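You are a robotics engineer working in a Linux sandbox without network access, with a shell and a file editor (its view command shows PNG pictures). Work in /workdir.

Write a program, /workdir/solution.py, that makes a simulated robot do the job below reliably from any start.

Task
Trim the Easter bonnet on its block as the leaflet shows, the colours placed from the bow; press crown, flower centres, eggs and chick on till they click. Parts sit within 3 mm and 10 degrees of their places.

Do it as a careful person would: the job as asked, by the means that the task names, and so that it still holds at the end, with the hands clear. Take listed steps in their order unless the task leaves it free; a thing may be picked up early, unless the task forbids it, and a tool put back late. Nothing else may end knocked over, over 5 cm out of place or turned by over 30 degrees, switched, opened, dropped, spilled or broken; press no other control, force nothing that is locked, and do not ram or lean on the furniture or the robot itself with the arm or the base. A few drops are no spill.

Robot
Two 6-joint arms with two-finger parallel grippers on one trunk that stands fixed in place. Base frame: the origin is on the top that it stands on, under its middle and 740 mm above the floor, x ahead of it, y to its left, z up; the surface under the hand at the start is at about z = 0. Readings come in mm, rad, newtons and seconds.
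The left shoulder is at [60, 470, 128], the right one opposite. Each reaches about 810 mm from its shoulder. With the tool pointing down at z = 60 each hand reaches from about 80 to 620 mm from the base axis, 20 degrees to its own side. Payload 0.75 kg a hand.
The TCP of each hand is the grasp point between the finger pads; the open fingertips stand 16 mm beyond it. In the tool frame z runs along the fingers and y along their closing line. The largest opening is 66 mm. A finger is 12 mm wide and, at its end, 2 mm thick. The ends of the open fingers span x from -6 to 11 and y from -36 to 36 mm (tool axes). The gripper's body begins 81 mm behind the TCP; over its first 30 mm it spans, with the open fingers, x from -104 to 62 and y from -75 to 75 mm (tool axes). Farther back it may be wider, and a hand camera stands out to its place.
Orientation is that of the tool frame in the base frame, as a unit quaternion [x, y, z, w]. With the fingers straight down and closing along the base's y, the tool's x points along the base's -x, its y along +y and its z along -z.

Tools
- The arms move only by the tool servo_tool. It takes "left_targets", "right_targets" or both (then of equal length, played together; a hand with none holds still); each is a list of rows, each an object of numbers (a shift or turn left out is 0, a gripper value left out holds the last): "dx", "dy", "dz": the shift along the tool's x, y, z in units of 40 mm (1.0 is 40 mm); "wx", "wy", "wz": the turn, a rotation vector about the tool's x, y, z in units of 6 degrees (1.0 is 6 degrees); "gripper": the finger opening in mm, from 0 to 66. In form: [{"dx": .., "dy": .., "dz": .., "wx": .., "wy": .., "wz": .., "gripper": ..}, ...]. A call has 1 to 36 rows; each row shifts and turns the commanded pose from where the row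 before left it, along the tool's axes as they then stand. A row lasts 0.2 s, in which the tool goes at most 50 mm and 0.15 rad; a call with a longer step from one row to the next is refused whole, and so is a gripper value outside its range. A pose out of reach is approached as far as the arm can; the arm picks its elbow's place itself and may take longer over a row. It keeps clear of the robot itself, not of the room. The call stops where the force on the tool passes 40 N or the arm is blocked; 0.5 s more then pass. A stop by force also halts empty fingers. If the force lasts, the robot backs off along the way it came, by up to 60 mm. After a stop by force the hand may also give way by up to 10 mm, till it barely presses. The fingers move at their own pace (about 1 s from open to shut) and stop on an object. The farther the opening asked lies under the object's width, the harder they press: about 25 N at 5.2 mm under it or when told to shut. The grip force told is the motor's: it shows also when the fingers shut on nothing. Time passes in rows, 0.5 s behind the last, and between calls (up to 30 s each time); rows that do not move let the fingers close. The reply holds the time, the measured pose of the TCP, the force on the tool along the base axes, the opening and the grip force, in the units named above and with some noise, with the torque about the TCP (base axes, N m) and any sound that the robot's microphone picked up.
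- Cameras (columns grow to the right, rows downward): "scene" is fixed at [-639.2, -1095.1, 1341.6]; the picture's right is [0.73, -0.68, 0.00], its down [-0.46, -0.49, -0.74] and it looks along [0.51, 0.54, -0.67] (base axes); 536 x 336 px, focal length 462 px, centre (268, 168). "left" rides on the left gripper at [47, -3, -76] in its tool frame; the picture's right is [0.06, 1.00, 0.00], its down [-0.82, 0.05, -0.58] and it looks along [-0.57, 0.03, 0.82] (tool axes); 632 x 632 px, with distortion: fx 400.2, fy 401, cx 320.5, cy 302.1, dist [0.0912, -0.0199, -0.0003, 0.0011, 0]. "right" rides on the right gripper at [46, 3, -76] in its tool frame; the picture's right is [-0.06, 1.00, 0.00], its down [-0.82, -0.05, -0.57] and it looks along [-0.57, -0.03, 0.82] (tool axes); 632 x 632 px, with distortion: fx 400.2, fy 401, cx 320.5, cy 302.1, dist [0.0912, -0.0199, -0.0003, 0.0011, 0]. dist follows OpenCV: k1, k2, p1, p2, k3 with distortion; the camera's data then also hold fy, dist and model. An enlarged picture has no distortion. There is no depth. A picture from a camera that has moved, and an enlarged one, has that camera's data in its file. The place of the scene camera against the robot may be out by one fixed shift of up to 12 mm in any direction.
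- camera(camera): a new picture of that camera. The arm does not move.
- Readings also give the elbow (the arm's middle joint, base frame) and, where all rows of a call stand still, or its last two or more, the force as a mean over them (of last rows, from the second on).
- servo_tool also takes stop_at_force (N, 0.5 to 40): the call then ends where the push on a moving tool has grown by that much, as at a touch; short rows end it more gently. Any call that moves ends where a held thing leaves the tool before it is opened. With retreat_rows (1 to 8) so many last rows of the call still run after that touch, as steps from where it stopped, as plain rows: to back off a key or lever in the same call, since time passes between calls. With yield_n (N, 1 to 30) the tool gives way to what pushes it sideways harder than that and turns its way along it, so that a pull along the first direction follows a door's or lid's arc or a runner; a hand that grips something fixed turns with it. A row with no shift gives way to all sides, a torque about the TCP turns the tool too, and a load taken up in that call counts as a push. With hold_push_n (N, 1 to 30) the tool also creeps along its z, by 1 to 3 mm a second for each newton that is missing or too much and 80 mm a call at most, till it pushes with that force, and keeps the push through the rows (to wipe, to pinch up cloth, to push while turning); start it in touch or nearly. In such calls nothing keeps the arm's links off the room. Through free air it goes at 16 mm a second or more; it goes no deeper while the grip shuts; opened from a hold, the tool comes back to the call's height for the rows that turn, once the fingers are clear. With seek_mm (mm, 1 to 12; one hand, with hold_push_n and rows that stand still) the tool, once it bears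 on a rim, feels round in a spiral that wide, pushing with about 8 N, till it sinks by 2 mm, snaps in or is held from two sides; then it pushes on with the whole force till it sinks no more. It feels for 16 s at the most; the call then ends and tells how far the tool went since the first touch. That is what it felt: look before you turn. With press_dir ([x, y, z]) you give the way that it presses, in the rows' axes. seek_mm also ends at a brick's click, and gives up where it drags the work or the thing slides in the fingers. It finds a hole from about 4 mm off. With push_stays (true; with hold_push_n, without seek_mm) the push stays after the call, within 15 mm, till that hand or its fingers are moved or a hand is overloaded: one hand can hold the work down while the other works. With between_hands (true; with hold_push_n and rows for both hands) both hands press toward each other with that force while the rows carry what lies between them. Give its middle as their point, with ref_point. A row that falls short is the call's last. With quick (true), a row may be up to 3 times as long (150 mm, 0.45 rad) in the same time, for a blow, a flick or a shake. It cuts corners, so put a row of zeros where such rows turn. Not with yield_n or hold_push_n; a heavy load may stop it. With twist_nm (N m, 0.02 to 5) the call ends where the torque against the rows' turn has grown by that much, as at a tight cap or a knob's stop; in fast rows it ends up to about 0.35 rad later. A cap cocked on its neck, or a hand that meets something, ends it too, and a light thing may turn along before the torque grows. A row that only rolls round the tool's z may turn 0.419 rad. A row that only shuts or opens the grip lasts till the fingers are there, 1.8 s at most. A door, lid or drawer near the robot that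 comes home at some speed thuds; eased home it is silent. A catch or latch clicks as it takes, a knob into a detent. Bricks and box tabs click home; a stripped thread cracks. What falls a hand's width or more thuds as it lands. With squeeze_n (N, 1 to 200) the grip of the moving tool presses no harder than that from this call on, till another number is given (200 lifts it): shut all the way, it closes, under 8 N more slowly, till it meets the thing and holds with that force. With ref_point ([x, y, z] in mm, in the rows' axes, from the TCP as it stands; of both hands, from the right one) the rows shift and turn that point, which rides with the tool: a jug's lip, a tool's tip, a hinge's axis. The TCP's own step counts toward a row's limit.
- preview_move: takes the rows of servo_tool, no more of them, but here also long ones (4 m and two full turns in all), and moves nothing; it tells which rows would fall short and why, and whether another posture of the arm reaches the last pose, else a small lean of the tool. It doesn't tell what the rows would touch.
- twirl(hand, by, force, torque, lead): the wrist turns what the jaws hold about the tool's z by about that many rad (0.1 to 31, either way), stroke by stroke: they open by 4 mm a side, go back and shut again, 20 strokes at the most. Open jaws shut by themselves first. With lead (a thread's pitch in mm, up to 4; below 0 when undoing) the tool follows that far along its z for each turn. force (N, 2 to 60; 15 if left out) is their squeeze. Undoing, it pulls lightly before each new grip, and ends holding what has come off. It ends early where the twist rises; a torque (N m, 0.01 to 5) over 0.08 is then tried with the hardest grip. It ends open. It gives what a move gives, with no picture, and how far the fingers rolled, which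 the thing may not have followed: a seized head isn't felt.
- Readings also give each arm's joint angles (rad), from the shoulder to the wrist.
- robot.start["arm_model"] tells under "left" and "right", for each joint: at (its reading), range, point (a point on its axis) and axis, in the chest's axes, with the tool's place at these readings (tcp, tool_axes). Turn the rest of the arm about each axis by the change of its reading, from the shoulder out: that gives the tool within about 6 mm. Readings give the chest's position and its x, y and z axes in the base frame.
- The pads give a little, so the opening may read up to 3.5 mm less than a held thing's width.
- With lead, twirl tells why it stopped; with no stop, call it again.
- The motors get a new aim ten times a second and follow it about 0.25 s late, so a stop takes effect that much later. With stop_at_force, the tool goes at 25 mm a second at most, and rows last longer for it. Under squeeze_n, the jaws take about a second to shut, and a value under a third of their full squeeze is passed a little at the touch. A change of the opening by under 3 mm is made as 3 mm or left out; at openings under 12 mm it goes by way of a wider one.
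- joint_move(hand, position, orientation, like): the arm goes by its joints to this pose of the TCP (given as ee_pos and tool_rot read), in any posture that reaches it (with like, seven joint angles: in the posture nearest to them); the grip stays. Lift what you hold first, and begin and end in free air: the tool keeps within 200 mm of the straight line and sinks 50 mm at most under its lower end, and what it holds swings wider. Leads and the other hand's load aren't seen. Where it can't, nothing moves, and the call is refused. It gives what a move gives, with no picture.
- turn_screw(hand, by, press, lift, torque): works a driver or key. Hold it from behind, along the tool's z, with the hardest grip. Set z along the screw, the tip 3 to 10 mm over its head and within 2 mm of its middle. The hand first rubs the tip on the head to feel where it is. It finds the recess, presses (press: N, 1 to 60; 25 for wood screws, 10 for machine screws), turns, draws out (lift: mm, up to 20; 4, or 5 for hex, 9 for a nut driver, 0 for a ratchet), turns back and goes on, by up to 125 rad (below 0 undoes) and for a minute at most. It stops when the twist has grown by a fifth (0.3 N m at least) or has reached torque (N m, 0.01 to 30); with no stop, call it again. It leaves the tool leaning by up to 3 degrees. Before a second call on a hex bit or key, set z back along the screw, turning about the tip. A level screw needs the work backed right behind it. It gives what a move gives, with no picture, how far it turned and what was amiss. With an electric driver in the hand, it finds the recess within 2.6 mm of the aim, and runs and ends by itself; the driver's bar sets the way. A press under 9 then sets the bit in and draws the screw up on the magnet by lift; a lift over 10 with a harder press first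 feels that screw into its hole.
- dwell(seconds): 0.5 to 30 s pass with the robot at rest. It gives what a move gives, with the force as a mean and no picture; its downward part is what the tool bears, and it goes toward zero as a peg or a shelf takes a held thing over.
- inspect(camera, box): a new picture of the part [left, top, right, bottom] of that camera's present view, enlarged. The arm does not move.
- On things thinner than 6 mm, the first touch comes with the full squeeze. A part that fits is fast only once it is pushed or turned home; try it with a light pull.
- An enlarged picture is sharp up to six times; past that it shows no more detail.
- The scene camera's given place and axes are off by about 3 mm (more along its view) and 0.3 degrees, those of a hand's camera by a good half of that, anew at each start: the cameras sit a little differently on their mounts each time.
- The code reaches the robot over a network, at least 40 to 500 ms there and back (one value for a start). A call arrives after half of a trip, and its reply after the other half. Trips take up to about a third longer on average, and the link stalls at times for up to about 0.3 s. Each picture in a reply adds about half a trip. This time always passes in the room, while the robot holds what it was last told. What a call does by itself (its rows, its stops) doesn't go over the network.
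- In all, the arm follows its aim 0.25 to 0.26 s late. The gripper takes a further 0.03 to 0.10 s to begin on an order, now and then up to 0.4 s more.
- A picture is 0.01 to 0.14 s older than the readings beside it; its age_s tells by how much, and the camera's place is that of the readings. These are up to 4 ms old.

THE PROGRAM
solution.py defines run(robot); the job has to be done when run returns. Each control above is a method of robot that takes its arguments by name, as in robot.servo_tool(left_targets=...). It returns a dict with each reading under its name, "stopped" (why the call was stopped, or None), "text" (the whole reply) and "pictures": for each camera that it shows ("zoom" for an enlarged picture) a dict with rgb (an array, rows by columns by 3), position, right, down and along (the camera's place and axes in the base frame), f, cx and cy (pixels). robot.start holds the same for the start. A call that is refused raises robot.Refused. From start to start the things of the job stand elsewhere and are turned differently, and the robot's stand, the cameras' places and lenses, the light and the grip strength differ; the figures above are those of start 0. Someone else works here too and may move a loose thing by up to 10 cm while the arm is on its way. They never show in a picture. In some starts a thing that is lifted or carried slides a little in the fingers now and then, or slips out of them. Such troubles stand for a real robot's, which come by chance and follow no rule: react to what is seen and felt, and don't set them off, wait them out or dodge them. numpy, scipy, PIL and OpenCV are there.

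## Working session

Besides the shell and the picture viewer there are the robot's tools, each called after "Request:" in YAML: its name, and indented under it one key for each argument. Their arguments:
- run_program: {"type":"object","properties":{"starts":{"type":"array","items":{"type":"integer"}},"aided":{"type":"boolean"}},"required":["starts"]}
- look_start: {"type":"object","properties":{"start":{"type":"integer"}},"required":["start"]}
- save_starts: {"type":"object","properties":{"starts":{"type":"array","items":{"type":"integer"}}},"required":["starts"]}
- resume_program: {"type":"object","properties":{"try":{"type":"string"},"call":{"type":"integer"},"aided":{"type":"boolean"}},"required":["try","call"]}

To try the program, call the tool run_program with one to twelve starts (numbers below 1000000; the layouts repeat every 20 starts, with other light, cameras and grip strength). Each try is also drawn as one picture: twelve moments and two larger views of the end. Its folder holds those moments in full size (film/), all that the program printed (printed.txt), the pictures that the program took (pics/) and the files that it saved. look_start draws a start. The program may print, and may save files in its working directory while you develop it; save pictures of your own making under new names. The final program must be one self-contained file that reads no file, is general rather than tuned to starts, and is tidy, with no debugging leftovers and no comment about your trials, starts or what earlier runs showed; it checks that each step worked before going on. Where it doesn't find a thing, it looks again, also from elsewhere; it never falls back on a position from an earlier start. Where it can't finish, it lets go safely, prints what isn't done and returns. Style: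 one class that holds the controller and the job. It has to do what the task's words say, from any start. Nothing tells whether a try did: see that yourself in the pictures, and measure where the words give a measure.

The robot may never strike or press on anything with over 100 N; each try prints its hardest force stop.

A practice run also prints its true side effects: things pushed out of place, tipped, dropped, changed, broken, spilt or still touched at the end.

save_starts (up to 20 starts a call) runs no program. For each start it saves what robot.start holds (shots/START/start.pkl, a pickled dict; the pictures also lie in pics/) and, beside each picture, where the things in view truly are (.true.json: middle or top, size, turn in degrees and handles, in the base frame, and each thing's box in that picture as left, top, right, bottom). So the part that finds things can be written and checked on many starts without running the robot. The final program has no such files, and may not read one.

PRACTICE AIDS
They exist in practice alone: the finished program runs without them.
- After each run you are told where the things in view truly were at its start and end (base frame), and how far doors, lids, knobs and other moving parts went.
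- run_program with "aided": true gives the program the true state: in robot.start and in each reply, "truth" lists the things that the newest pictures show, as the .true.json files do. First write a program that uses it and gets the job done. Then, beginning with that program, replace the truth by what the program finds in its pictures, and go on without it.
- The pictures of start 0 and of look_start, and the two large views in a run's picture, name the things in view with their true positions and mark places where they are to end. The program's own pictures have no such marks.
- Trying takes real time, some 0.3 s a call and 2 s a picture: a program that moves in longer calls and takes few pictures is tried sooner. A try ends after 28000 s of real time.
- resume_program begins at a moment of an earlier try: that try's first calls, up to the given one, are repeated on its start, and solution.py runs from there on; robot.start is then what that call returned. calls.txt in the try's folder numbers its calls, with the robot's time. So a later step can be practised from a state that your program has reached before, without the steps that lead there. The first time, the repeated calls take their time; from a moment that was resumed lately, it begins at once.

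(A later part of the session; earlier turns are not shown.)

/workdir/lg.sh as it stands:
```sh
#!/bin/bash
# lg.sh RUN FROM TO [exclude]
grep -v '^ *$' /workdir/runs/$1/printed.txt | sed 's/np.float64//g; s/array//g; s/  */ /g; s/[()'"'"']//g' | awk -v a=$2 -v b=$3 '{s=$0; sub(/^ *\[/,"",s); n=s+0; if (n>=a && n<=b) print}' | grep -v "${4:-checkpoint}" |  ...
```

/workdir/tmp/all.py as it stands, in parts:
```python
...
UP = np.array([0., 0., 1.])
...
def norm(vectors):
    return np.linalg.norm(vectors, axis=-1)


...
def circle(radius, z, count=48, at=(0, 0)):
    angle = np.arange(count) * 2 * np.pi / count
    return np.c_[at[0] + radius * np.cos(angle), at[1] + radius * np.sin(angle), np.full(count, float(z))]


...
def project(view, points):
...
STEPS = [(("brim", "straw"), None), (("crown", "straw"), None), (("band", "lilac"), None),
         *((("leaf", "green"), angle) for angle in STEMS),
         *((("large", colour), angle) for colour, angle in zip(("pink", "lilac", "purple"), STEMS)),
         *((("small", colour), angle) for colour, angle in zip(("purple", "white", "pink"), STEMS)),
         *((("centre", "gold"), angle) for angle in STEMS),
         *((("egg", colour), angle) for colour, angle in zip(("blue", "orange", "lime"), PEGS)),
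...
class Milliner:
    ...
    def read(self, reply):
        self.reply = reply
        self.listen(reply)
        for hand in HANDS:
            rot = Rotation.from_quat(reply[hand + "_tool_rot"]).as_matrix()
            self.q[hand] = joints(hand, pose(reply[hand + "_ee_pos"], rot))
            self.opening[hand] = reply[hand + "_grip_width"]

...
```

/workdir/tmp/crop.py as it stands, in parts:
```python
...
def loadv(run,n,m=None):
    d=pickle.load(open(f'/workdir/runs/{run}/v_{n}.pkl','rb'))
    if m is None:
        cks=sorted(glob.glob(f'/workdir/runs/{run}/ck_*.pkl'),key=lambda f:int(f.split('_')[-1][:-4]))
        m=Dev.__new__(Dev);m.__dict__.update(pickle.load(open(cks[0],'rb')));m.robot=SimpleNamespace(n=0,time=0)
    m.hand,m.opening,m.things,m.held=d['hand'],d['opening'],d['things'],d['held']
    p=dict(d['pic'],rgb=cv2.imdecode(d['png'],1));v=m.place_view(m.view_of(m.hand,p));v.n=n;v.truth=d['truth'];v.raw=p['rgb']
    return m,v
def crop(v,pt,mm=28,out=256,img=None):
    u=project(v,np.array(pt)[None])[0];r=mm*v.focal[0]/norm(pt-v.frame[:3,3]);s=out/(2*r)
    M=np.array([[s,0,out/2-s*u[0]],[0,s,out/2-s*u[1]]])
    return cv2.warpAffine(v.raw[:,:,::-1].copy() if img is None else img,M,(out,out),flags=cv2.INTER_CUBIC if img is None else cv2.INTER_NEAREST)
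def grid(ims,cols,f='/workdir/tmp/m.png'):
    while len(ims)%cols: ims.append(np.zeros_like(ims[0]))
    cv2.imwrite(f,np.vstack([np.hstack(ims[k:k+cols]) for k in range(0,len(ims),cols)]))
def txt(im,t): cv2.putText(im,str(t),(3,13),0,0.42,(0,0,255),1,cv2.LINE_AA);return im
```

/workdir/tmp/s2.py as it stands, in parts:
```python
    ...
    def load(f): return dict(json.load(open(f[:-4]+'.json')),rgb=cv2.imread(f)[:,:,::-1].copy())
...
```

```bash
cd /workdir; W=150 ./lg.sh 058_start1 380 600 'checkpoint\|TEXT\|refit\|sweep\|below\|in_place\|plan' | head -90
```

```text
[384 879s l] settled 1 [ 0.12 -0.27 -0.53]
[392 890s l] gripped leaf -0.18 48.6 1.6 [1.57 0.88 0.02]
[394 892s l] hold 0.86 0.98 [ 0.35 0.02 2.06 0.11 -2.19 0.14] 48.6
[396 896s l] hold 0.85 0.97 [-0.02 -0.03 0.1 0.23 -0.14 0.08] 48.6
[396 896s l] bonnet 0.97 105.0 [ 0.74 0.87 0.93 0.04 -0.05 0. ] 40.64
[396 896s l] route 69 43
[399 900s l] hold 0.86 0.97 [-0.04 0.02 0.06 -0.08 -0.1 -0. ] 48.6
[399 900s l] bonnet 0.98 231.0 [ 0.15 0.05 -0.11 -0.08 0.03 0.01] 40.53
[405 912s l] settled 4 [-0.5 0.29 -0.09]
[409 916s l] hold 0.83 0.98 [-0.01 0.01 -0.02 -0.14 -0.09 0. ] 48.6
[409 916s l] entered [ 0.15 0. 0.51 -0.97 -0.84 -0.01] [2.7, -0.9, 2.3]
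[411 918s l] lowered -1.34 [ 0.48 0.11 -1.34 -0.97 -0.96 -0.14] [0.0, 0.1, 4.1]
[415 924s l] bonnet 0.98 136.0 [ 0.65 0.13 0.23 0. -0.01 0.24] 40.76
[415 924s l] seat leaf 0.95 0.98
[415 924s l] DONE leaf, green, 320
[415 924s l] move large, pink, 80 large, pink 3.51 right True 12.05 0.11 [ 406.67 -319.32 9.53] 1.14
[422 948s r] settled 1 [-0.17 0.07 -0.76]
[427 953s r] gripped large -0.52 49.7 33.0 [ 0.45 0.22 -0.49]
[429 956s r] hold 0.9 0.98 [ 0.85 -0.02 -0.53 0.26 0.09 -0.06] 49.7
[432 965s r] hold 0.9 0.97 [ 0.11 -0. -0.07 0.05 0.15 -0.02] 49.7
[432 965s r] bonnet 0.95 59.0 [-0.42 -0.89 -1.24 -0.08 0.29 -0.1 ] 39.52
[435 969s r] hold 0.93 0.97 [-0.03 -0.03 0.09 0.07 -0.14 -0.04] 49.7
[435 969s r] bonnet 0.95 110.0 [-0.06 0.05 0.4 -0.34 -0.02 -0.02] 39.92
[438 974s r] settled 1 [-0.1 -0.24 -0.74]
[442 978s r] searched
[442 978s r] hold 0.56 0.96 [ 3.71 0.13 -0.86 0.82 12.87 0.27] 49.7
[442 978s r] entered [ 0.87 -0.56 3.74 -11.12 -1.66 -0.66] [3.1, 6.1, 6.5]
[445 987s r] hold 0.51 0.96 [ 0.15 -0.02 -0.11 0. 0.82 0.07] 49.7
[445 987s r] bonnet 0.95 53.0 [-0.17 0.08 0.02 0.37 0.03 0.13] 39.93
[448 990s r] hold 0.58 0.97 [ 0.07 -0.03 -0.41 -0.55 1.12 -0.02] 49.7
[448 990s r] bonnet 0.9 78.0 [ 0.33 0.06 -0.16 0.1 -0.01 -0.2 ] 39.78
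[455 1006s r] settled 5 [-0.25 0.12 0.54]
[458 1008s r] hold 0.6 0.97 [0.06 0.04 0.06 0. 0.05 0.12] 49.7
[458 1008s r] entered [ 0.95 0.96 8.63 1.38 -0.61 0.73] [-1.5, 0.9, 7.5]
[461 1012s r] hold 0.64 0.97 [ 0.21 -0.06 -0.56 -0.21 0.98 -0.16] 49.7
[461 1012s r] bonnet 0.95 53.0 [-0.12 -0.01 0.15 -0.05 -0.16 1.86] 39.93
[464 1015s r] hold 0.69 0.97 [-0.06 -0.03 0.07 -0.25 0.03 -0.2 ] 49.7
[464 1015s r] bonnet 0.95 87.0 [-0.46 -0.02 0.07 -0.05 -0.1 -0.02] 40.0
[467 1021s r] settled 1 [ 0.09 0.27 -0.97]
[471 1024s r] hold 0.6 0.97 [-0. -0.03 0.14 -0.12 -0.26 -0.09] 49.7
[471 1024s r] entered [ 2.46 2.38 7.1 2.18 -1.24 0.77] [0.1, 1.7, 11.7]
[475 1038s r] hold 0.58 0.98 [ 0.02 0.01 0.21 0.28 -0.1 0.06] 49.7
[477 1042s r] settled 0 [ 0.27 0.42 -4.54]
[479 1044s r] put 0.06 [-0.1 0.44 0.07 1.11 -0.3 -0.02]
[482 1049s r] move large, pink, 80 large, pink 2.14 left True 0.0 0.06 [155.7 31.35 8.5 ] 0.0
[489 1071s l] settled 1 [-0.57 0.14 -0.41]
[494 1076s l] gripped large -0.89 49.7 33.1 [ 2.83 0.44 -1.99]
[496 1078s l] hold 0.91 0.97 [ 0.25 0.08 -0.25 -0.25 0.1 0.03] 49.7
[498 1083s l] hold 0.91 0.96 [-0.01 0.02 -0.01 -0.1 -0.09 0.01] 49.7
[498 1083s l] bonnet 0.97 113.0 [-0.16 0.67 0.54 0.21 -0.19 -1.68] 40.54
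[501 1086s l] hold 0.9 0.97 [-0.01 -0.01 0.01 0.03 -0.04 -0. ] 49.7
[501 1086s l] bonnet 0.98 225.0 [ 0.14 -0.05 0.16 0.07 0.04 0.03] 40.7
[505 1094s l] settled 2 [-0.45 -0.04 -0.11]
[508 1096s l] hold 0.9 0.97 [ 0.33 0.02 -0.08 0. 1.15 -0. ] 49.7
[508 1096s l] entered [ 0.83 -0.13 8.52 -1.04 -0.36 -0.32] [-0.8, 0.9, 15.9]
[512 1114s l] hold 0.92 0.98 [ 0.04 -0.01 0.01 0. 0.11 0. ] 49.7
[512 1114s l] bonnet 0.96 75.0 [ 1.46 -0.99 -0.34 -0.21 0.45 0.46] 40.36
[515 1118s l] hold 0.93 0.97 [ 0.02 0. -0.03 -0.06 0.06 -0.01] 49.7
[515 1118s l] bonnet 0.98 153.0 [ 0.05 0.17 0.09 -0.08 -0.02 0.09] 40.45
[519 1126s l] settled 2 [-0.33 -0.12 -0.1 ]
[522 1129s l] hold 0.92 0.98 [-0.01 -0.02 -0.01 -0.01 -0.03 -0.05] 49.7
[522 1129s l] entered [ 1.18 -1.45 9.55 -1.65 -1.4 -0.01] [0.3, 0.7, 16.2]
[528 1157s l] hold 0.92 0.98 [-0.02 0.02 -0.01 -0.01 -0.08 0.04] 49.7
[528 1157s l] bonnet 0.95 57.0 [-1.4 0.09 0.17 0.09 -0.04 -0.68] 40.62
[531 1160s l] hold 0.91 0.97 [ 0.01 0. -0.01 -0. 0. -0.01] 49.7
[531 1160s l] bonnet 0.97 106.0 [-0.07 -0.05 0.03 0.07 0.06 -0.03] 40.65
[537 1173s l] settled 4 [0.39 0.04 0.35]
[540 1176s l] hold 0.91 0.97 [-0.01 0.02 -0.03 -0.02 -0.04 0.01] 49.7
[540 1176s l] entered [ 0.11 -0.34 8.22 -1.24 -1.31 -0.16] [-1.7, 1.4, 12.5]
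[541 1178s l] route 1050 1042
[544 1193s l] hold 0.9 0.96 [-0.01 0. 0. 0.06 -0.04 0.11] 49.7
[544 1193s l] bonnet 0.93 38.0 [ 0.17 0.48 -0.04 -0.04 -0.26 -0.8 ] 40.61
[544 1193s l] route 66 31
[547 1197s l] hold 0.93 0.97 [ 0.01 -0.02 0. 0.02 0.01 -0.05] 49.7
[547 1197s l] bonnet 0.96 90.0 [ 0.05 0.02 0.13 0.28 -0.19 -0.02] 40.74
[551 1205s l] settled 2 [-0.13 -0.04 -0.45]
[556 1210s l] hold 0.91 0.97 [-0.05 -0.02 -0.01 0.01 -0.21 -0.05] 49.7
[556 1210s l] entered [ 1.11 -1.26 3.81 -1.85 -1.55 0.01] [-1.9, 2.8, 17.7]
[557 1212s l] lowered -5.71 [-3.93 1.13 -5.71 -1.52 -1.07 -0.18] [-4.1, 5.7, 15.3]
[561 1218s l] bonnet 0.93 52.0 [ 1.8 -0.61 -0.1 -0.22 0.08 -0.31] 40.64
[561 1218s l] seat large 0.3 0.99
[566 1231s l] inspect large, pink 0.47 0.94 0.45 [282.85 67.94 64.38] 31 50.2
[566 1231s l] move large, pink, 80 large, pink 4.31 left True 24.62 0.2 [282.85 67.94 64.38] 30.56
[572 1248s l] settled 1 [-0.3 0.7 -0.28]
[578 1255s l] gripped large -0.27 49.7 33.4 [ 1.12 -0.15 -0.26]
[580 1257s l] hold 0.95 0.98 [-1.32 -0.28 1.2 0.37 -4.08 0.12] 49.7
[582 1265s l] hold 0.96 0.97 [-0.1 -0.05 0.12 0.25 -0.2 0.08] 49.7
[582 1265s l] bonnet 0.88 23.0 [ 0.08 -0.78 0.34 -0.07 0.09 3.35] 40.99
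[585 1268s l] hold 0.97 0.97 [ 0.07 -0.01 -0.07 0.07 0.28 0.02] 49.7
[585 1268s l] bonnet 0.96 72.0 [-0.11 0.42 -0.21 0.14 -0.01 0.27] 40.77
```

```bash
cd /workdir; cat > tmp/g5.py <<'E'
exec(open('/workdir/tmp/crop.py').read())
ims=[]
for n in (432,435,442,448,458,471,498,501,508,522,540,556,561,566,585):
    m,v=loadv('058_start1',n)
    seat=m.seat(STEPS[6]);pt=seat[:3,3]+UP*18
    im=crop(v,pt,42,300);
    u=project(v,np.array([pt,seat[:3,3]+UP*18.6,seat[:3,3]]));r=42*v.focal[0]/norm(pt-v.frame[:3,3]);s=150/r
    for p in u[1:]: cv2.circle(im,tuple(int(x) for x in 150+(p-u[0])*s),2,(0,255,255),-1)
    ims.append(txt(im,n))
    print(n,seat[:3,3].round(1),[(t['name'],t['centre'],t.get('tilt'),t.get('yaw')) for t in v.truth if 'large pink' in t['name'] or 'brim' in t['name'] or 'leaf' in t['name'] and t['centre'][1]>40 and t['centre'][0]<330][:4])
grid(ims,5)
E
python tmp/g5.py | cut -c1-260
```

```text
432 [283.3  63.9  47.1] [('bonnet brim', [333.0, 22.0, 53.0], 0, 151.0), ('felt leaf ring', [283.0, 63.0, 49.0], 0, -148.0), ('large pink flower', [285.0, 88.0, 99.0], 0, 1.0)]
435 [283.   63.1  46.1] [('bonnet brim', [333.0, 22.0, 53.0], 0, 151.0), ('felt leaf ring', [283.0, 63.0, 49.0], 0, -148.0), ('large pink flower', [282.0, 63.0, 82.0], 0, 1.0)]
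442 [283.   63.2  46.2] [('bonnet brim', [333.0, 22.0, 53.0], 0, 151.0), ('felt leaf ring', [283.0, 63.0, 49.0], 0, -148.0), ('large pink flower', [283.0, 66.0, 69.0], 13, 1.0)]
448 [282.7  63.2  46.5] [('bonnet brim', [333.0, 22.0, 53.0], 0, 151.0), ('felt leaf ring', [283.0, 63.0, 49.0], 0, -148.0), ('large pink flower', [280.0, 63.0, 83.0], 2, -58.0)]
458 [283.2  63.4  46.4] [('bonnet brim', [333.0, 22.0, 53.0], 0, 151.0), ('felt leaf ring', [282.0, 63.0, 49.0], 0, -148.0), ('large pink flower', [283.0, 64.0, 74.0], 1, -58.0)]
471 [281.3  61.7  46.3] [('bonnet brim', [333.0, 22.0, 53.0], 0, 151.0), ('felt leaf ring', [282.0, 63.0, 49.0], 0, -148.0), ('large pink flower', [283.0, 63.0, 72.0], 2, -56.0)]
498 [281.3  61.7  46.3] [('bonnet brim', [333.0, 22.0, 53.0], 0, 151.0), ('felt leaf ring', [282.0, 63.0, 49.0], 0, -148.0), ('large pink flower', [308.0, 51.0, 102.0], 1, 63.0)]
501 [282.3  63.9  46.9] [('bonnet brim', [333.0, 22.0, 53.0], 0, 151.0), ('felt leaf ring', [282.0, 63.0, 49.0], 0, -148.0), ('large pink flower', [282.0, 64.0, 83.0], 1, 61.0)]
508 [282.4  63.8  47.1] [('bonnet brim', [333.0, 22.0, 53.0], 0, 151.0), ('felt leaf ring', [282.0, 63.0, 48.0], 1, -148.0), ('large pink flower', [283.0, 62.0, 74.0], 1, 61.0)]
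522 [283.6  62.5  47. ] [('bonnet brim', [333.0, 22.0, 53.0], 0, 150.0), ('felt leaf ring', [282.0, 63.0, 49.0], 1, -149.0), ('large pink flower', [281.0, 61.0, 75.0], 2, -118.0)]
540 [282.6  63.2  47.4] [('bonnet brim', [333.0, 22.0, 53.0], 0, 150.0), ('felt leaf ring', [282.0, 63.0, 49.0], 0, -149.0), ('large pink flower', [283.0, 63.0, 74.0], 1, -179.0)]
556 [283.4  64.4  47.2] [('bonnet brim', [333.0, 21.0, 53.0], 0, 150.0), ('felt leaf ring', [283.0, 63.0, 49.0], 1, -150.0), ('large pink flower', [283.0, 63.0, 69.0], 2, 0.0)]
561 [283.4  64.4  47.2] [('bonnet brim', [335.0, 21.0, 53.0], 0, 150.0), ('felt leaf ring', [284.0, 62.0, 50.0], 4, -150.0), ('large pink flower', [282.0, 67.0, 68.0], 39, 17.0)]
566 [285.4  64.1  47.1] [('bonnet brim', [335.0, 21.0, 53.0], 0, 150.0), ('felt leaf ring', [284.0, 62.0, 50.0], 4, -150.0), ('large pink flower', [282.0, 67.0, 68.0], 39, 17.0)]
585 [283.1  60.3  47.4] [('bonnet brim', [335.0, 21.0, 53.0], 0, 153.0), ('felt leaf ring', [282.0, 60.0, 49.0], 0, -146.0), ('large pink flower', [283.0, 61.0, 83.0], 0, -57.0)]
```

View /workdir/tmp/m.png

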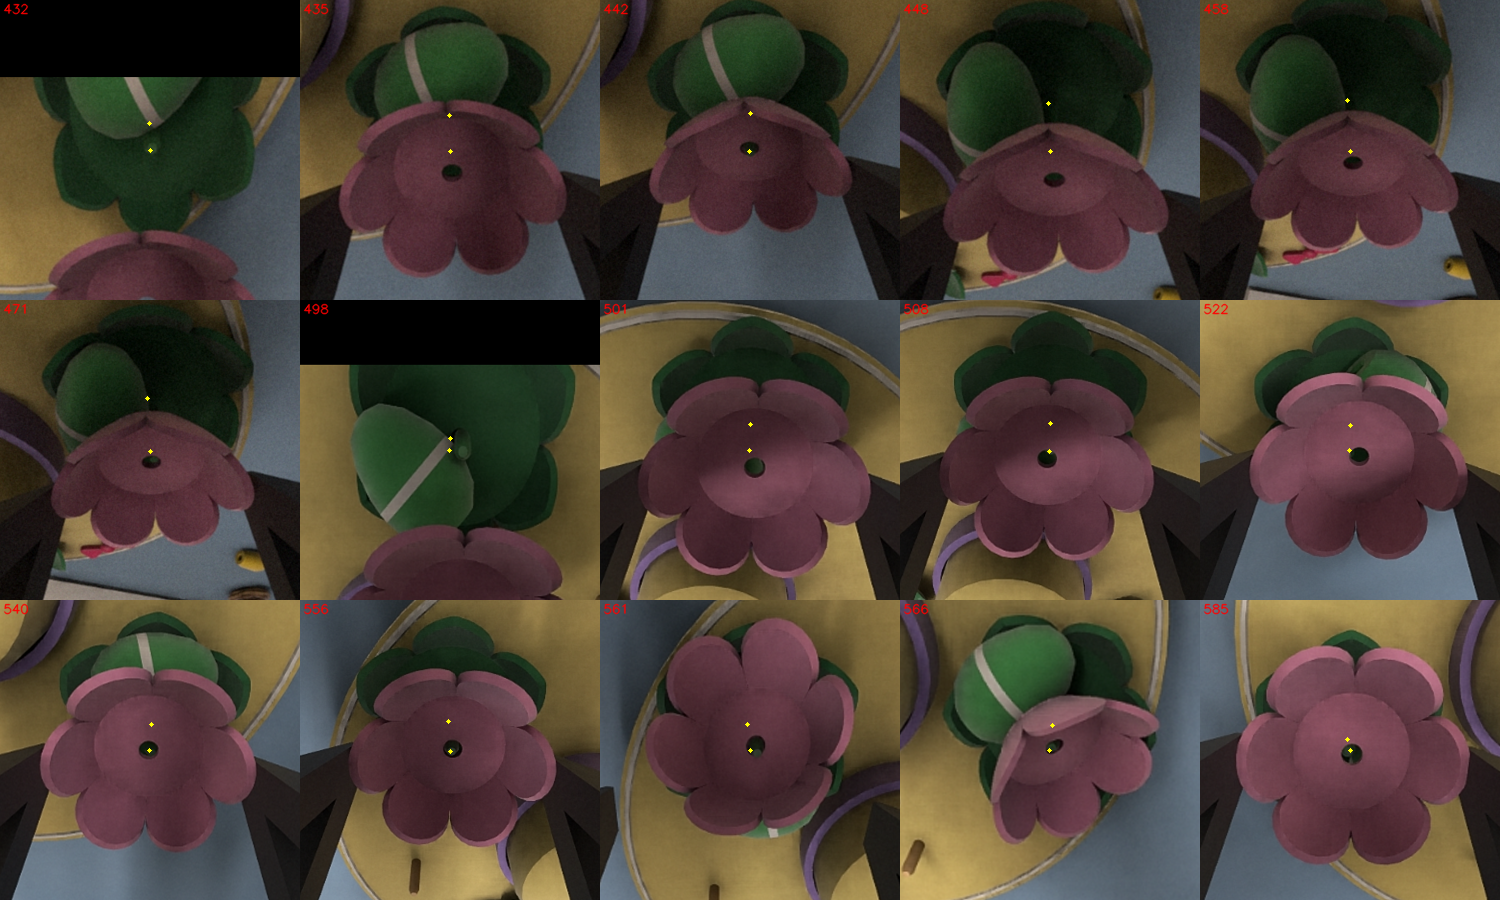

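```bash
cd /workdir; grep THING runs/058_start1/printed.txt | grep -E "egg|leaf"; W=170 ./lg.sh 058_start1 160 275 'checkpoint\|TEXT\|refit\|below\|in_place\|plan\|settled\|bonnet' | head -60; python - <<'E'
import pickle,glob
last=None
for f in sorted(glob.glob('/workdir/runs/058_start1/v_*.pkl'),key=lambda f:int(f.split('_')[-1][:-4]))[:140]:
    v=pickle.load(open(f,'rb'))
    o=[(t['centre'],t.get('tilt')) for t in v['truth'] if 'lime' in t['name'] or 'green felt' in t['name']]
    if o and o!=last: print(f.split('_')[-1],o);last=o
E
```

```text
THING ('egg', 'lime') [ 231.1 -145.1   15.1] 90 1
THING ('egg', 'orange') [ 498.8 -157.6   21.3] 97 1
THING ('leaf', 'green') [ 233.2 -133.3    5.8] 0 2
THING ('leaf', 'green') [ 142.8 -224.4    5.9] 0 2
THING ('leaf', 'green') [ 217.7 -341.2    5.5] 0 2
THING ('egg', 'blue') [ 359.4 -218.9   11.9] 101 1
[161 360s l] sweep egg, lime
[166 383s r] sweep egg, lime
[168 387s r] sweep egg, lime
[173 408s l] sweep egg, lime
[175 414s l] sweep egg, lime
[178 425s r] sweep egg, lime
[181 434s r] sweep egg, lime
[184 443s r] sweep egg, lime
[186 446s r] sweep egg, lime
[188 449s r] sweep egg, lime
[190 456s r] sweep egg, lime
[190 456s r] route 3147 725
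[193 466s r] sweep egg, lime
[195 474s r] sweep egg, lime
[197 477s r] sweep egg, lime
[200 490s r] sweep egg, lime
[202 496s r] sweep egg, lime
[204 498s r] sweep egg, lime
[206 501s r] sweep egg, lime
[208 508s r] sweep egg, lime
[211 514s l] sweep egg, lime
[213 517s l] sweep egg, lime
[215 520s l] sweep egg, lime
[217 527s l] sweep egg, lime
[217 527s l] route 1332 599
[219 535s l] sweep egg, lime
[221 543s l] sweep egg, lime
[223 546s l] sweep egg, lime
[226 559s l] sweep egg, lime
[228 565s l] sweep egg, lime
[230 567s l] sweep egg, lime
[232 570s l] sweep egg, lime
[234 578s l] sweep egg, lime
[234 578s l] MISHAP the lime egg is nowhere to be seen None [413.94 176.81 259.17] @ locate:1510 < fetch:1936 < advance:1979 < attempt:2008
[234 578s l] move leaf, green, 80 leaf, green 3.81 right True 12.0 0.12 [ 233.21 -133.31 5.8 ] 0.35
[248 606s r] gripped leaf 0.01 48.6 2.2 [-0.16 -0.15 0.09]
[250 608s r] hold 0.65 0.96 [-1.47 -0.32 1.1 -0.22 -4.11 0.61] 48.6
[252 614s r] hold 0.65 0.94 [-0.08 -0.01 0.16 0.11 0.11 0.23] 48.6
[255 618s r] hold 0.62 0.94 [-0.05 0.01 -0.18 0.13 -0.99 -0.08] 48.6
[264 632s r] hold 0.59 0.95 [-0.16 -0.01 -0.14 -0.05 -1.17 0.05] 48.6
[264 632s r] entered [ 0.51 0.14 -0.64 -0.16 -1.23 0.38] [0.0, 1.0, 1.9]
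[266 634s r] lowered -2.07 [ 0.07 1.01 -2.07 -0.03 -1.18 0.39] [1.8, 3.4, 4.4]
[270 640s r] seat leaf 0.82 0.95
[270 640s r] DONE leaf, green, 80
[270 640s r] move leaf, green, 200 leaf, green 1.96 right True 0.28 0.06 [ 142.77 -224.38 5.93] 0.42
```

```bash
cd /workdir; W=170 ./lg.sh 058_start1 150 162 'checkpoint\|TEXT'; python - <<'E'
import json,glob
for s in list(range(20))+list(range(1000,1060)):
    T={}
    for f in glob.glob(f'/workdir/shots/{s}/pics/*.true.json'):
        d=json.load(open(f)); d=d if isinstance(d,list) else d.get('things',d)
        for t in d:
            c=t.get('centre') or t.get('middle')
            if c is not None: T[(t['name'],round(c[0]),round(c[1]))]=c
    if s==1: print([(k[0],c) for k,c in T.items() if 'egg' in k[0] or 'leaf' in k[0]])
E
cat > tmp/g6.py <<'E'
exec(open('/workdir/tmp/crop.py').read())
ims=[];import os
for n in [n for n in range(152,251) if os.path.exists(f'/workdir/runs/058_start1/v_{n}.pkl')]:
    m,v=loadv('058_start1',n);pt=np.array([231.,-140,12]);u=project(v,pt[None])[0]
    if (u>30).all() and (u<600).all() and (pt-v.frame[:3,3])@v.frame[:3,2]>0: ims.append(txt(crop(v,pt,55,250),n))
grid(ims[:12],6)
E
python tmp/g6.py; sed -n 1,262p src/35_detect.py | grep -v '^$'
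```

```text
[151 326s l] bonnet 0.97 100.0 [-0.1 0.32 -0.07 -0.01 -0.07 0.01] 40.38
[151 326s l] seat band 0.75 0.81
[151 326s l] in_place band [-0.45 0.03 -1.06 0.04 0.14 -1. ]
[151 326s l] DONE band, lilac, None
[156 344s l] inspect egg, lime 0.41 0.66 0.23 [ 231.94 -146.2 8.99] 87 -3.89
[158 351s l] sweep egg, lime
[161 360s l] sweep egg, lime
[('felt leaf ring', [232.0, -133.0, 6.0]), ('felt leaf ring', [215.0, -341.0, 6.0]), ('felt leaf ring', [141.0, -223.0, 6.0])]
# ---------------------------------------------------------------- finding things
COUNT = {("block", "wood"): 1, ("brim", "straw"): 1, ("crown", "straw"): 1, ("band", "lilac"): 1, ("nest", "brown"): 1,
         ("leaf", "green"): 3, ("large", "pink"): 1, ("large", "lilac"): 1, ("large", "purple"): 1,
         ("small", "purple"): 1, ("small", "white"): 1, ("small", "pink"): 1, ("centre", "gold"): 3,
         ("chick", "gold"): 1, ("egg", "blue"): 1, ("egg", "orange"): 1, ("egg", "lime"): 1}
ROLLING = ("egg", "centre", "chick")
WORK_AREA = (np.array([150., 100.]), 800.)
LOST, ROUGH, SURE = range(3)    # how well a thing's pose is known
def part(sort, frame, known):
    """A thing of the job; step is the leaflet's step that it has been put in place for."""
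    return SimpleNamespace(sort=sort, kind=sort[0], frame=frame, known=known, step=None)
def middle(kind, frame):
    return frame[..., :3, 3] + frame[..., :3, 2] * SHAPES[kind].height / 2
def standing(place, yaw):
    return pose(place, spin(2, yaw))
def levels(kind, frame):
    """Heights of the points all over the part."""
    return carry(frame, np.vstack(SHAPES[kind].solids[None]))[..., 2]
def rested(kind, place, yaw, tip, twist=0.):
    """The part twisted, tipped toward the heading yaw, and set down with its middle over the place."""
    rot = spin(2, yaw) @ spin(1, tip) @ spin(2, twist)
    frame = pose(place - rot[..., 2] * SHAPES[kind].height / 2, rot)
    return shifted(frame, UP * (place[2] - levels(kind, frame).min(-1))[..., None])
def stances(kind, place, tumbled):
    """The ways in which the part may rest at that place: as it is laid out, or after a fall."""
    period = SHAPES[kind].period if kind != "brim" else 0
    twists = np.arange(6) * period / 6 if period else np.zeros(1)
    frames = [*standing(place, twists), *(rested(kind, place, np.arange(16) * np.pi / 8, np.pi / 2) if kind in ROLLING else [])]
    if tumbled and kind != "block":
        frames += [] if kind in ("brim", "band") else [*rested(kind, place, twists, np.pi)]
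        for tip in {"brim": (12, 24), "band": (12, 25, 45, 65, 90)}.get(kind, (25, 50, 75, 100, 130, 155)):
            frames += [*rested(kind, place, np.arange(12)[:, None] * np.pi / 6, tip * DEG, twists[::3]).reshape(-1, 4, 4)]
    return frames
def silhouette(view, form, frame):
    mask = np.zeros(view.label.shape, np.uint8)
    for solid in form.solids[None]:
        hull = cv2.convexHull(np.float32(np.clip(project(view, carry(frame, solid)), -4000, 4000)))
        cv2.fillConvexPoly(mask, np.int32(hull * 16), 1, shift=4)
    return mask
def hide(view, form, frame, margin=2):
    """Mark what this shape covers in the picture as not to be seen."""
    if (frame[:3, 3] - view.frame[:3, 3]) @ view.frame[:3, 2] > form.radius / 2:
        view.label[cv2.dilate(silhouette(view, form, frame), np.ones((2 * margin + 1,) * 2)) > 0] = LABEL["dark"]
def toward_bow(view, frame):
    """The brim's pose, turned to where the picture shows its red bow; None if it doesn't."""
    arcs = np.stack([circle(radius, 5, 360) for radius in range(80, 90, 2)])
    red = np.mean(labels_at(view, project(view, carry(frame, arcs))) == LABEL["red"], 0)
    windows = np.array([np.roll(red, -k) for k in range(-9, 10)])
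    best = windows.sum(0).argmax()
    if windows[:, best].sum() > 4:
        return frame @ pose(rot=spin(2, (best + np.average(range(-9, 10), weights=windows[:, best])) * DEG))
def toward_beak(view, frame):
    """The chick upright, turned about its head to where the picture shows its beak and eyes; and how clearly it does."""
    turned = pose(carry(frame, HEAD[None])[0], spin(2, np.arange(360) * DEG)) @ pose(-HEAD)
    head, beak, eyes = (np.log(colours_at(view, project(view, carry(turned, points))) + 8)
                        for points in (HEAD[None] + UP * 8, BEAK, EYES))
    red = beak - np.median(head, 0)
    front = np.sum(turned[:, :3, 0] * unit(view.frame[:3, 3] - carry(frame, HEAD[None])), 1)
    score = np.mean(red[..., 0] - red[..., 1], 1) + 0.2 * np.mean(np.median(head[..., 0]) - eyes[..., 0], 1)
    score = np.mean([np.roll(score, k) for k in range(-3, 4)], 0) * np.clip(1 + 3 * front, 0, 1)
    return turned[score.argmax()], score.max()
def belied(view, frame):
    """Whether the end of a flower centre that faces the camera has a bore where none belongs, or none where one does."""
    along = unit(view.frame[:3, 3] - frame[:3, 3]) @ frame[:3, 2]
    z = SHAPES["centre"].height * (along > 0)
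    rings = carry(frame, np.array([circle(1.2, z, 12), circle(4.3, z, 12)]))
    inner, outer = np.median(colours_at(view, project(view, rings))[..., 0], 1)
    return abs(along) > 0.4 and (inner < 0.75 * outer) == (along > 0)
def trimmed(brim, things):
    """The shape of the brim with the flowers and eggs among these things on it, and with the pins that still show."""
    solids = {None: RIM.solids[None], "red": SHAPES["brim"].solids["red"], "darker": []}
    frames = [inv(brim.frame) @ thing.frame for thing in things]
    for thing, frame in zip(things, frames):
        if thing.kind in (*CUPS, "egg"):
            solids.setdefault(thing.sort[1], []).extend(carry(frame, solid) for solid in SHAPES[thing.kind].solids[None])
    capped = [frame[:2, 3] for thing, frame in zip(things, frames) if thing.kind in (*ROLLING, "small")]
    pins = SHAPES["brim"].solids["darker"] + [pin(0, 41, DECK + CROWN_PIN_TOP, 0)] * any(thing.kind == "crown" for thing in things)
    solids["darker"] = [solid for solid in pins if all(norm(solid[0, :2] - place) > 10 for place in capped)]
    return shape({tint: group for tint, group in solids.items() if group}, [], 95., 54.)
def brim_turn(views, form, frame):
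    """How far the brim of that shape is turned from that pose, by where the pictures show the colours of all that is on it."""
    turns, score = np.arange(-45, 46) * DEG / 3, 0
    marks = {tint: np.vstack(solids) for tint, solids in form.solids.items() if tint not in (None, "darker", "red")}
    marks = {tint: points[::len(points) // 150] for tint, points in marks.items()}
    marks["red"] = np.array([[83.2 + x, y, 6] for x in (-2, 0, 2) for y in range(-9, 10, 2)])
    for place in (solid[:12, :2].mean(0) for solid in form.solids.get("darker", [])):
        colour = "green" if round((heading(place) / DEG - 20) / 60) % 2 else "brown"
        if norm(place) > 1:
            marks[colour] = np.vstack([*marks.get(colour, []), lathe([(1.2, z) for z in range(4, 18, 3)], 4, place)])
    for view in views:
        for colour, points in marks.items():
            labels = labels_at(view, project(view, carry(frame @ pose(rot=spin(2, turns)), points)))
            right, hidden = is_colour(labels, colour), labels == LABEL["dark"]
            score = score + np.sum(right + hidden * right.sum() / (np.sum(~hidden) + 1), 1)
    return turns[np.argmax(np.convolve(np.pad(score, 2, "edge"), [1, 2, 3, 2, 1], "valid") - 300 * np.abs(turns))]
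def judge(views, sort, found, form=None):
    """Add how much of the fitted part shows, has its colour, and has bare table around it; and one figure for all that."""
    form, labels, within, around = form or SHAPES[sort[0]], [], [], []
    for view in views:
        points, normals = outline(view, form.solids[None], found.frame)
        pixels = project(view, carry(found.frame, points))
        labels.append(view.label[silhouette(view, form, found.frame) > 0])
        within.append(labels_at(view, pixels - 3 * normals))
        around.append(labels_at(view, pixels + 4 * normals))
    labels, within, around = map(np.concatenate, (labels, within, around))
    found.sort, found.view = sort, views[0]
    found.shown = np.sum(within != LABEL["dark"]) / (len(within) + 1)
    found.filled = is_colour(labels, sort[1], True).sum() / (np.sum(labels != LABEL["dark"]) + 1)
    found.bare = np.sum(around == LABEL["table"]) / (np.sum(around != LABEL["dark"]) + 1)
    found.quality = found.share * found.filled
    return found
def slack_of(kind, frame, tumbled=False):
    """How far the pose of a resting part is free to differ from the one assumed."""
    if tumbled and kind != "block":
        return np.r_[20, 20, 12, [0.15 if tilt(frame) > 0.1 or kind != "brim" else 0.03] * 2, 0.3]
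    return np.r_[20, 20, 6 if kind in ROLLING else 1, [0.15 if tilt(frame) > 0.1 else 0.01] * 2, 0.3]
def examine(views, sort, place, around, doubt=0., tumbled=False):
    """The best fit of this sort of part within about around mm of the place. Doubt (0 to 1) is that in the camera's pose."""
    (kind, colour), form = sort, SHAPES[sort[0]]
    scores, frames = map(np.array, zip(*(search(view, form, colour, stances(kind, place, tumbled), around) for view in views)))
    places, misses = meeting(views, middle(kind, frames))
    scores, frames = scores.mean(0) - 0.02 * misses, shifted(frames[0], places - middle(kind, frames[0]))
    best = None
    for k in np.argsort(-scores)[:5 * len(views) if tumbled else 3 if kind in ROLLING else 1]:
        if scores[k] < max(0.4 if tumbled else 0.45, scores.max() - 0.12):
            break
        slack = slack_of(kind, frames[k], tumbled) + doubt * np.array([0, 0, 30, 0.08, 0.08, 0])
        size = form.radius * views[0].focal[0] / norm(frames[k, :3, 3] - views[0].frame[:3, 3])
        coarse = [size * 0.3 * doubt + 8, size * 0.15 * doubt + 8] if doubt > 0.5 else [max(4, size / 6)] * tumbled
        found = fit(views, form, colour, frames[k], slack, [*coarse, max(4, size / 8), 4, 2.5, 2])
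        if kind == "brim" and (frame := toward_bow(views[0], found.frame)) is not None:
            found = fit(views, form, colour, frame, slack, (5, 3, 2, 2))
        judge(views, sort, found)
        found.quality += 0.5 * (scores[k] - scores.max())
        found.quality -= 0.15 * sum(belied(view, found.frame) for view in views if kind == "centre" and len(views) > 1)
        if best is None or found.quality > best.quality:
            best = found
    return best
def spot(view, sorts, doubt=0., tumbled=False, bonnet=None):
    """All parts of these sorts that the picture shows on the table, or on the bonnet if its place is given."""
    results, bare = [], cv2.integral(np.uint8(view.label == LABEL["table"]))
    for colour in dict.fromkeys(sort[1] for sort in sorts):
        mask = np.uint8(view.label == LABEL[colour] if colour == "lime" else is_colour(view.label, colour))
        for _ in range(3):
            mask = cv2.morphologyEx(cv2.morphologyEx(mask, cv2.MORPH_CLOSE, np.ones((3, 3))), cv2.MORPH_OPEN, np.ones((3, 3)))
            count, blobs, stats, centres = cv2.connectedComponentsWithStats(mask)
            for k in range(1, count):
                left, top = np.maximum(stats[k, :2] - stats[k, 2:4].max(), 0)
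                right, bottom = np.minimum(stats[k, :2] + stats[k, 2:4] + stats[k, 2:4].max(), view.size)
                on_table = bare[bottom, right] - bare[top, right] - bare[bottom, left] + bare[top, left] > stats[k, 4] / 2
                fits = []
                for sort, level in ((sort, level) for sort in sorts for level in (0, BLOCK_TOP + 6)):
                    form = SHAPES[sort[0]]
                    place = at_height(view, centres[k], level + min(form.radius, form.height / 2))
                    if sort[1] != colour or stats[k, 4] <= 30 or place is None or norm(place[:2] - WORK_AREA[0]) > WORK_AREA[1]:
                        continue
                    if not (bonnet is not None and norm((place - bonnet)[:2]) < 100 if level else on_table):
                        continue
                    distance = norm(place - view.frame[:3, 3])
                    fill = stats[k, 4] * (distance / view.focal[0]) ** 2 / (np.pi * form.radius ** 2)
                    if distance < 650 and view.frame[2, 3] > 0.45 * distance and 0.2 < fill < 5:
                        fits.append(examine([view], sort, np.r_[place[:2], level], form.radius * 1.2, doubt, tumbled))
                best = max(filter(None, fits), key=lambda found: found.quality, default=None)
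                if best and best.quality > 0.35 and best.shown > 0.3:
                    results.append(best)
                    mask[cv2.dilate(silhouette(view, SHAPES[best.sort[0]], best.frame), np.ones((5, 5))) > 0] = 0
                else:
                    mask[blobs == k] = 0
    return results
def coloured(view, sort, frame, block=None):
    """The share of the part's silhouette that has its colour; None if less than half of it shows past the block."""
    points = np.vstack(SHAPES[sort[0]].solids[None])[::7]
    points = carry(frame, points if sort[0] == "band" else points * 0.75 + np.array([0, 0, points[:, 2].mean()]) * 0.25)
    labels, sights = labels_at(view, project(view, points)), points - view.frame[:3, 3]
    clear = (labels != LABEL["dark"]) & (sights @ view.frame[:3, 2] > 20)
    if block is not None:
        clear &= norm((points + sights * (BLOCK_TOP - points[:, 2:]) / sights[:, 2:] - block.frame[:3, 3])[:, :2]) > 80
    return np.mean(is_colour(labels[clear], sort[1], True)) if clear.mean() > 0.5 else None
def apart(one, other):
    return norm(middle(one.sort[0], one.frame) - middle(other.sort[0], other.frame))
def clash(one, other):
    """Whether these two can't both be where they seem to be."""
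    sizes = sorted(SHAPES[found.sort[0]].radius for found in (one, other))
    nested = (one.sort[0] in ROLLING) != (other.sort[0] in ROLLING) and one.sort[1] != other.sort[1]
    return apart(one, other) < 0.7 * sum(sizes) and not nested
def gather(sightings, views):
    """Merge what several pictures show into things, and keep the best attested ones."""
    groups, candidates, things = [], [], []
    for found in sorted(sightings, key=lambda found: -found.quality * found.points ** 0.3):
        alike = [group for group in groups if group[0].sort == found.sort and clash(group[0], found)]
        alike[0].append(found) if alike else groups.append([found])
    block = max((group for group in groups if group[0].sort[0] == "block"), key=len, default=[None])[0]
    for group in groups:
        (kind, colour), shown = group[0].sort, [found.view for found in group[:5]]
        trials = [fit(shown, SHAPES[kind], colour, found.frame, slack_of(kind, found.frame), (5, 3, 2))
                  for found in group[:3 if kind in ROLLING else 1]]
        best = max(trials, key=lambda trial: trial.share)
        shares = [coloured(view, (kind, colour), best.frame, None if kind == "block" else block) for view in views]
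        shares = [share for share in shares if share is not None]
        if shares and np.median(shares) > 0.5:
            score = np.mean(shares) * np.sqrt(len(group)) * np.mean([found.quality for found in group[:3]]) * best.share
            candidates.append((score, part((kind, colour), best.frame, ROUGH if kind in ROLLING else SURE)))
    for score, thing in sorted(candidates, key=lambda pair: -pair[0]):
        wanted = sum(other.sort == thing.sort for other in things) < COUNT[thing.sort]
        if wanted and score > 0.2 and not any(clash(thing, other) for other in things):
            things.append(thing)
    for sort, count in COUNT.items():
        things += [part(sort, pose([300, 0, 0]), LOST) for _ in range(count - sum(thing.sort == sort for thing in things))]
    return things
# ---------------------------------------------------------------- calibration
# An arm's errors: six joint offsets, the sag of three joints, and nudges of its stand and of its hand.
ERROR_SPREAD = np.r_[0.02, 0.02, 0.02, 0.05, 0.04, 0.06, 0.002, 0.002, 0.01, [6.] * 3, [0.008] * 3, 0.3, 0.3, 0.5, [0.004] * 3]
def gravity(hand, q):
    """Roughly the torque of the arm's weight on each joint, in N m."""
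```

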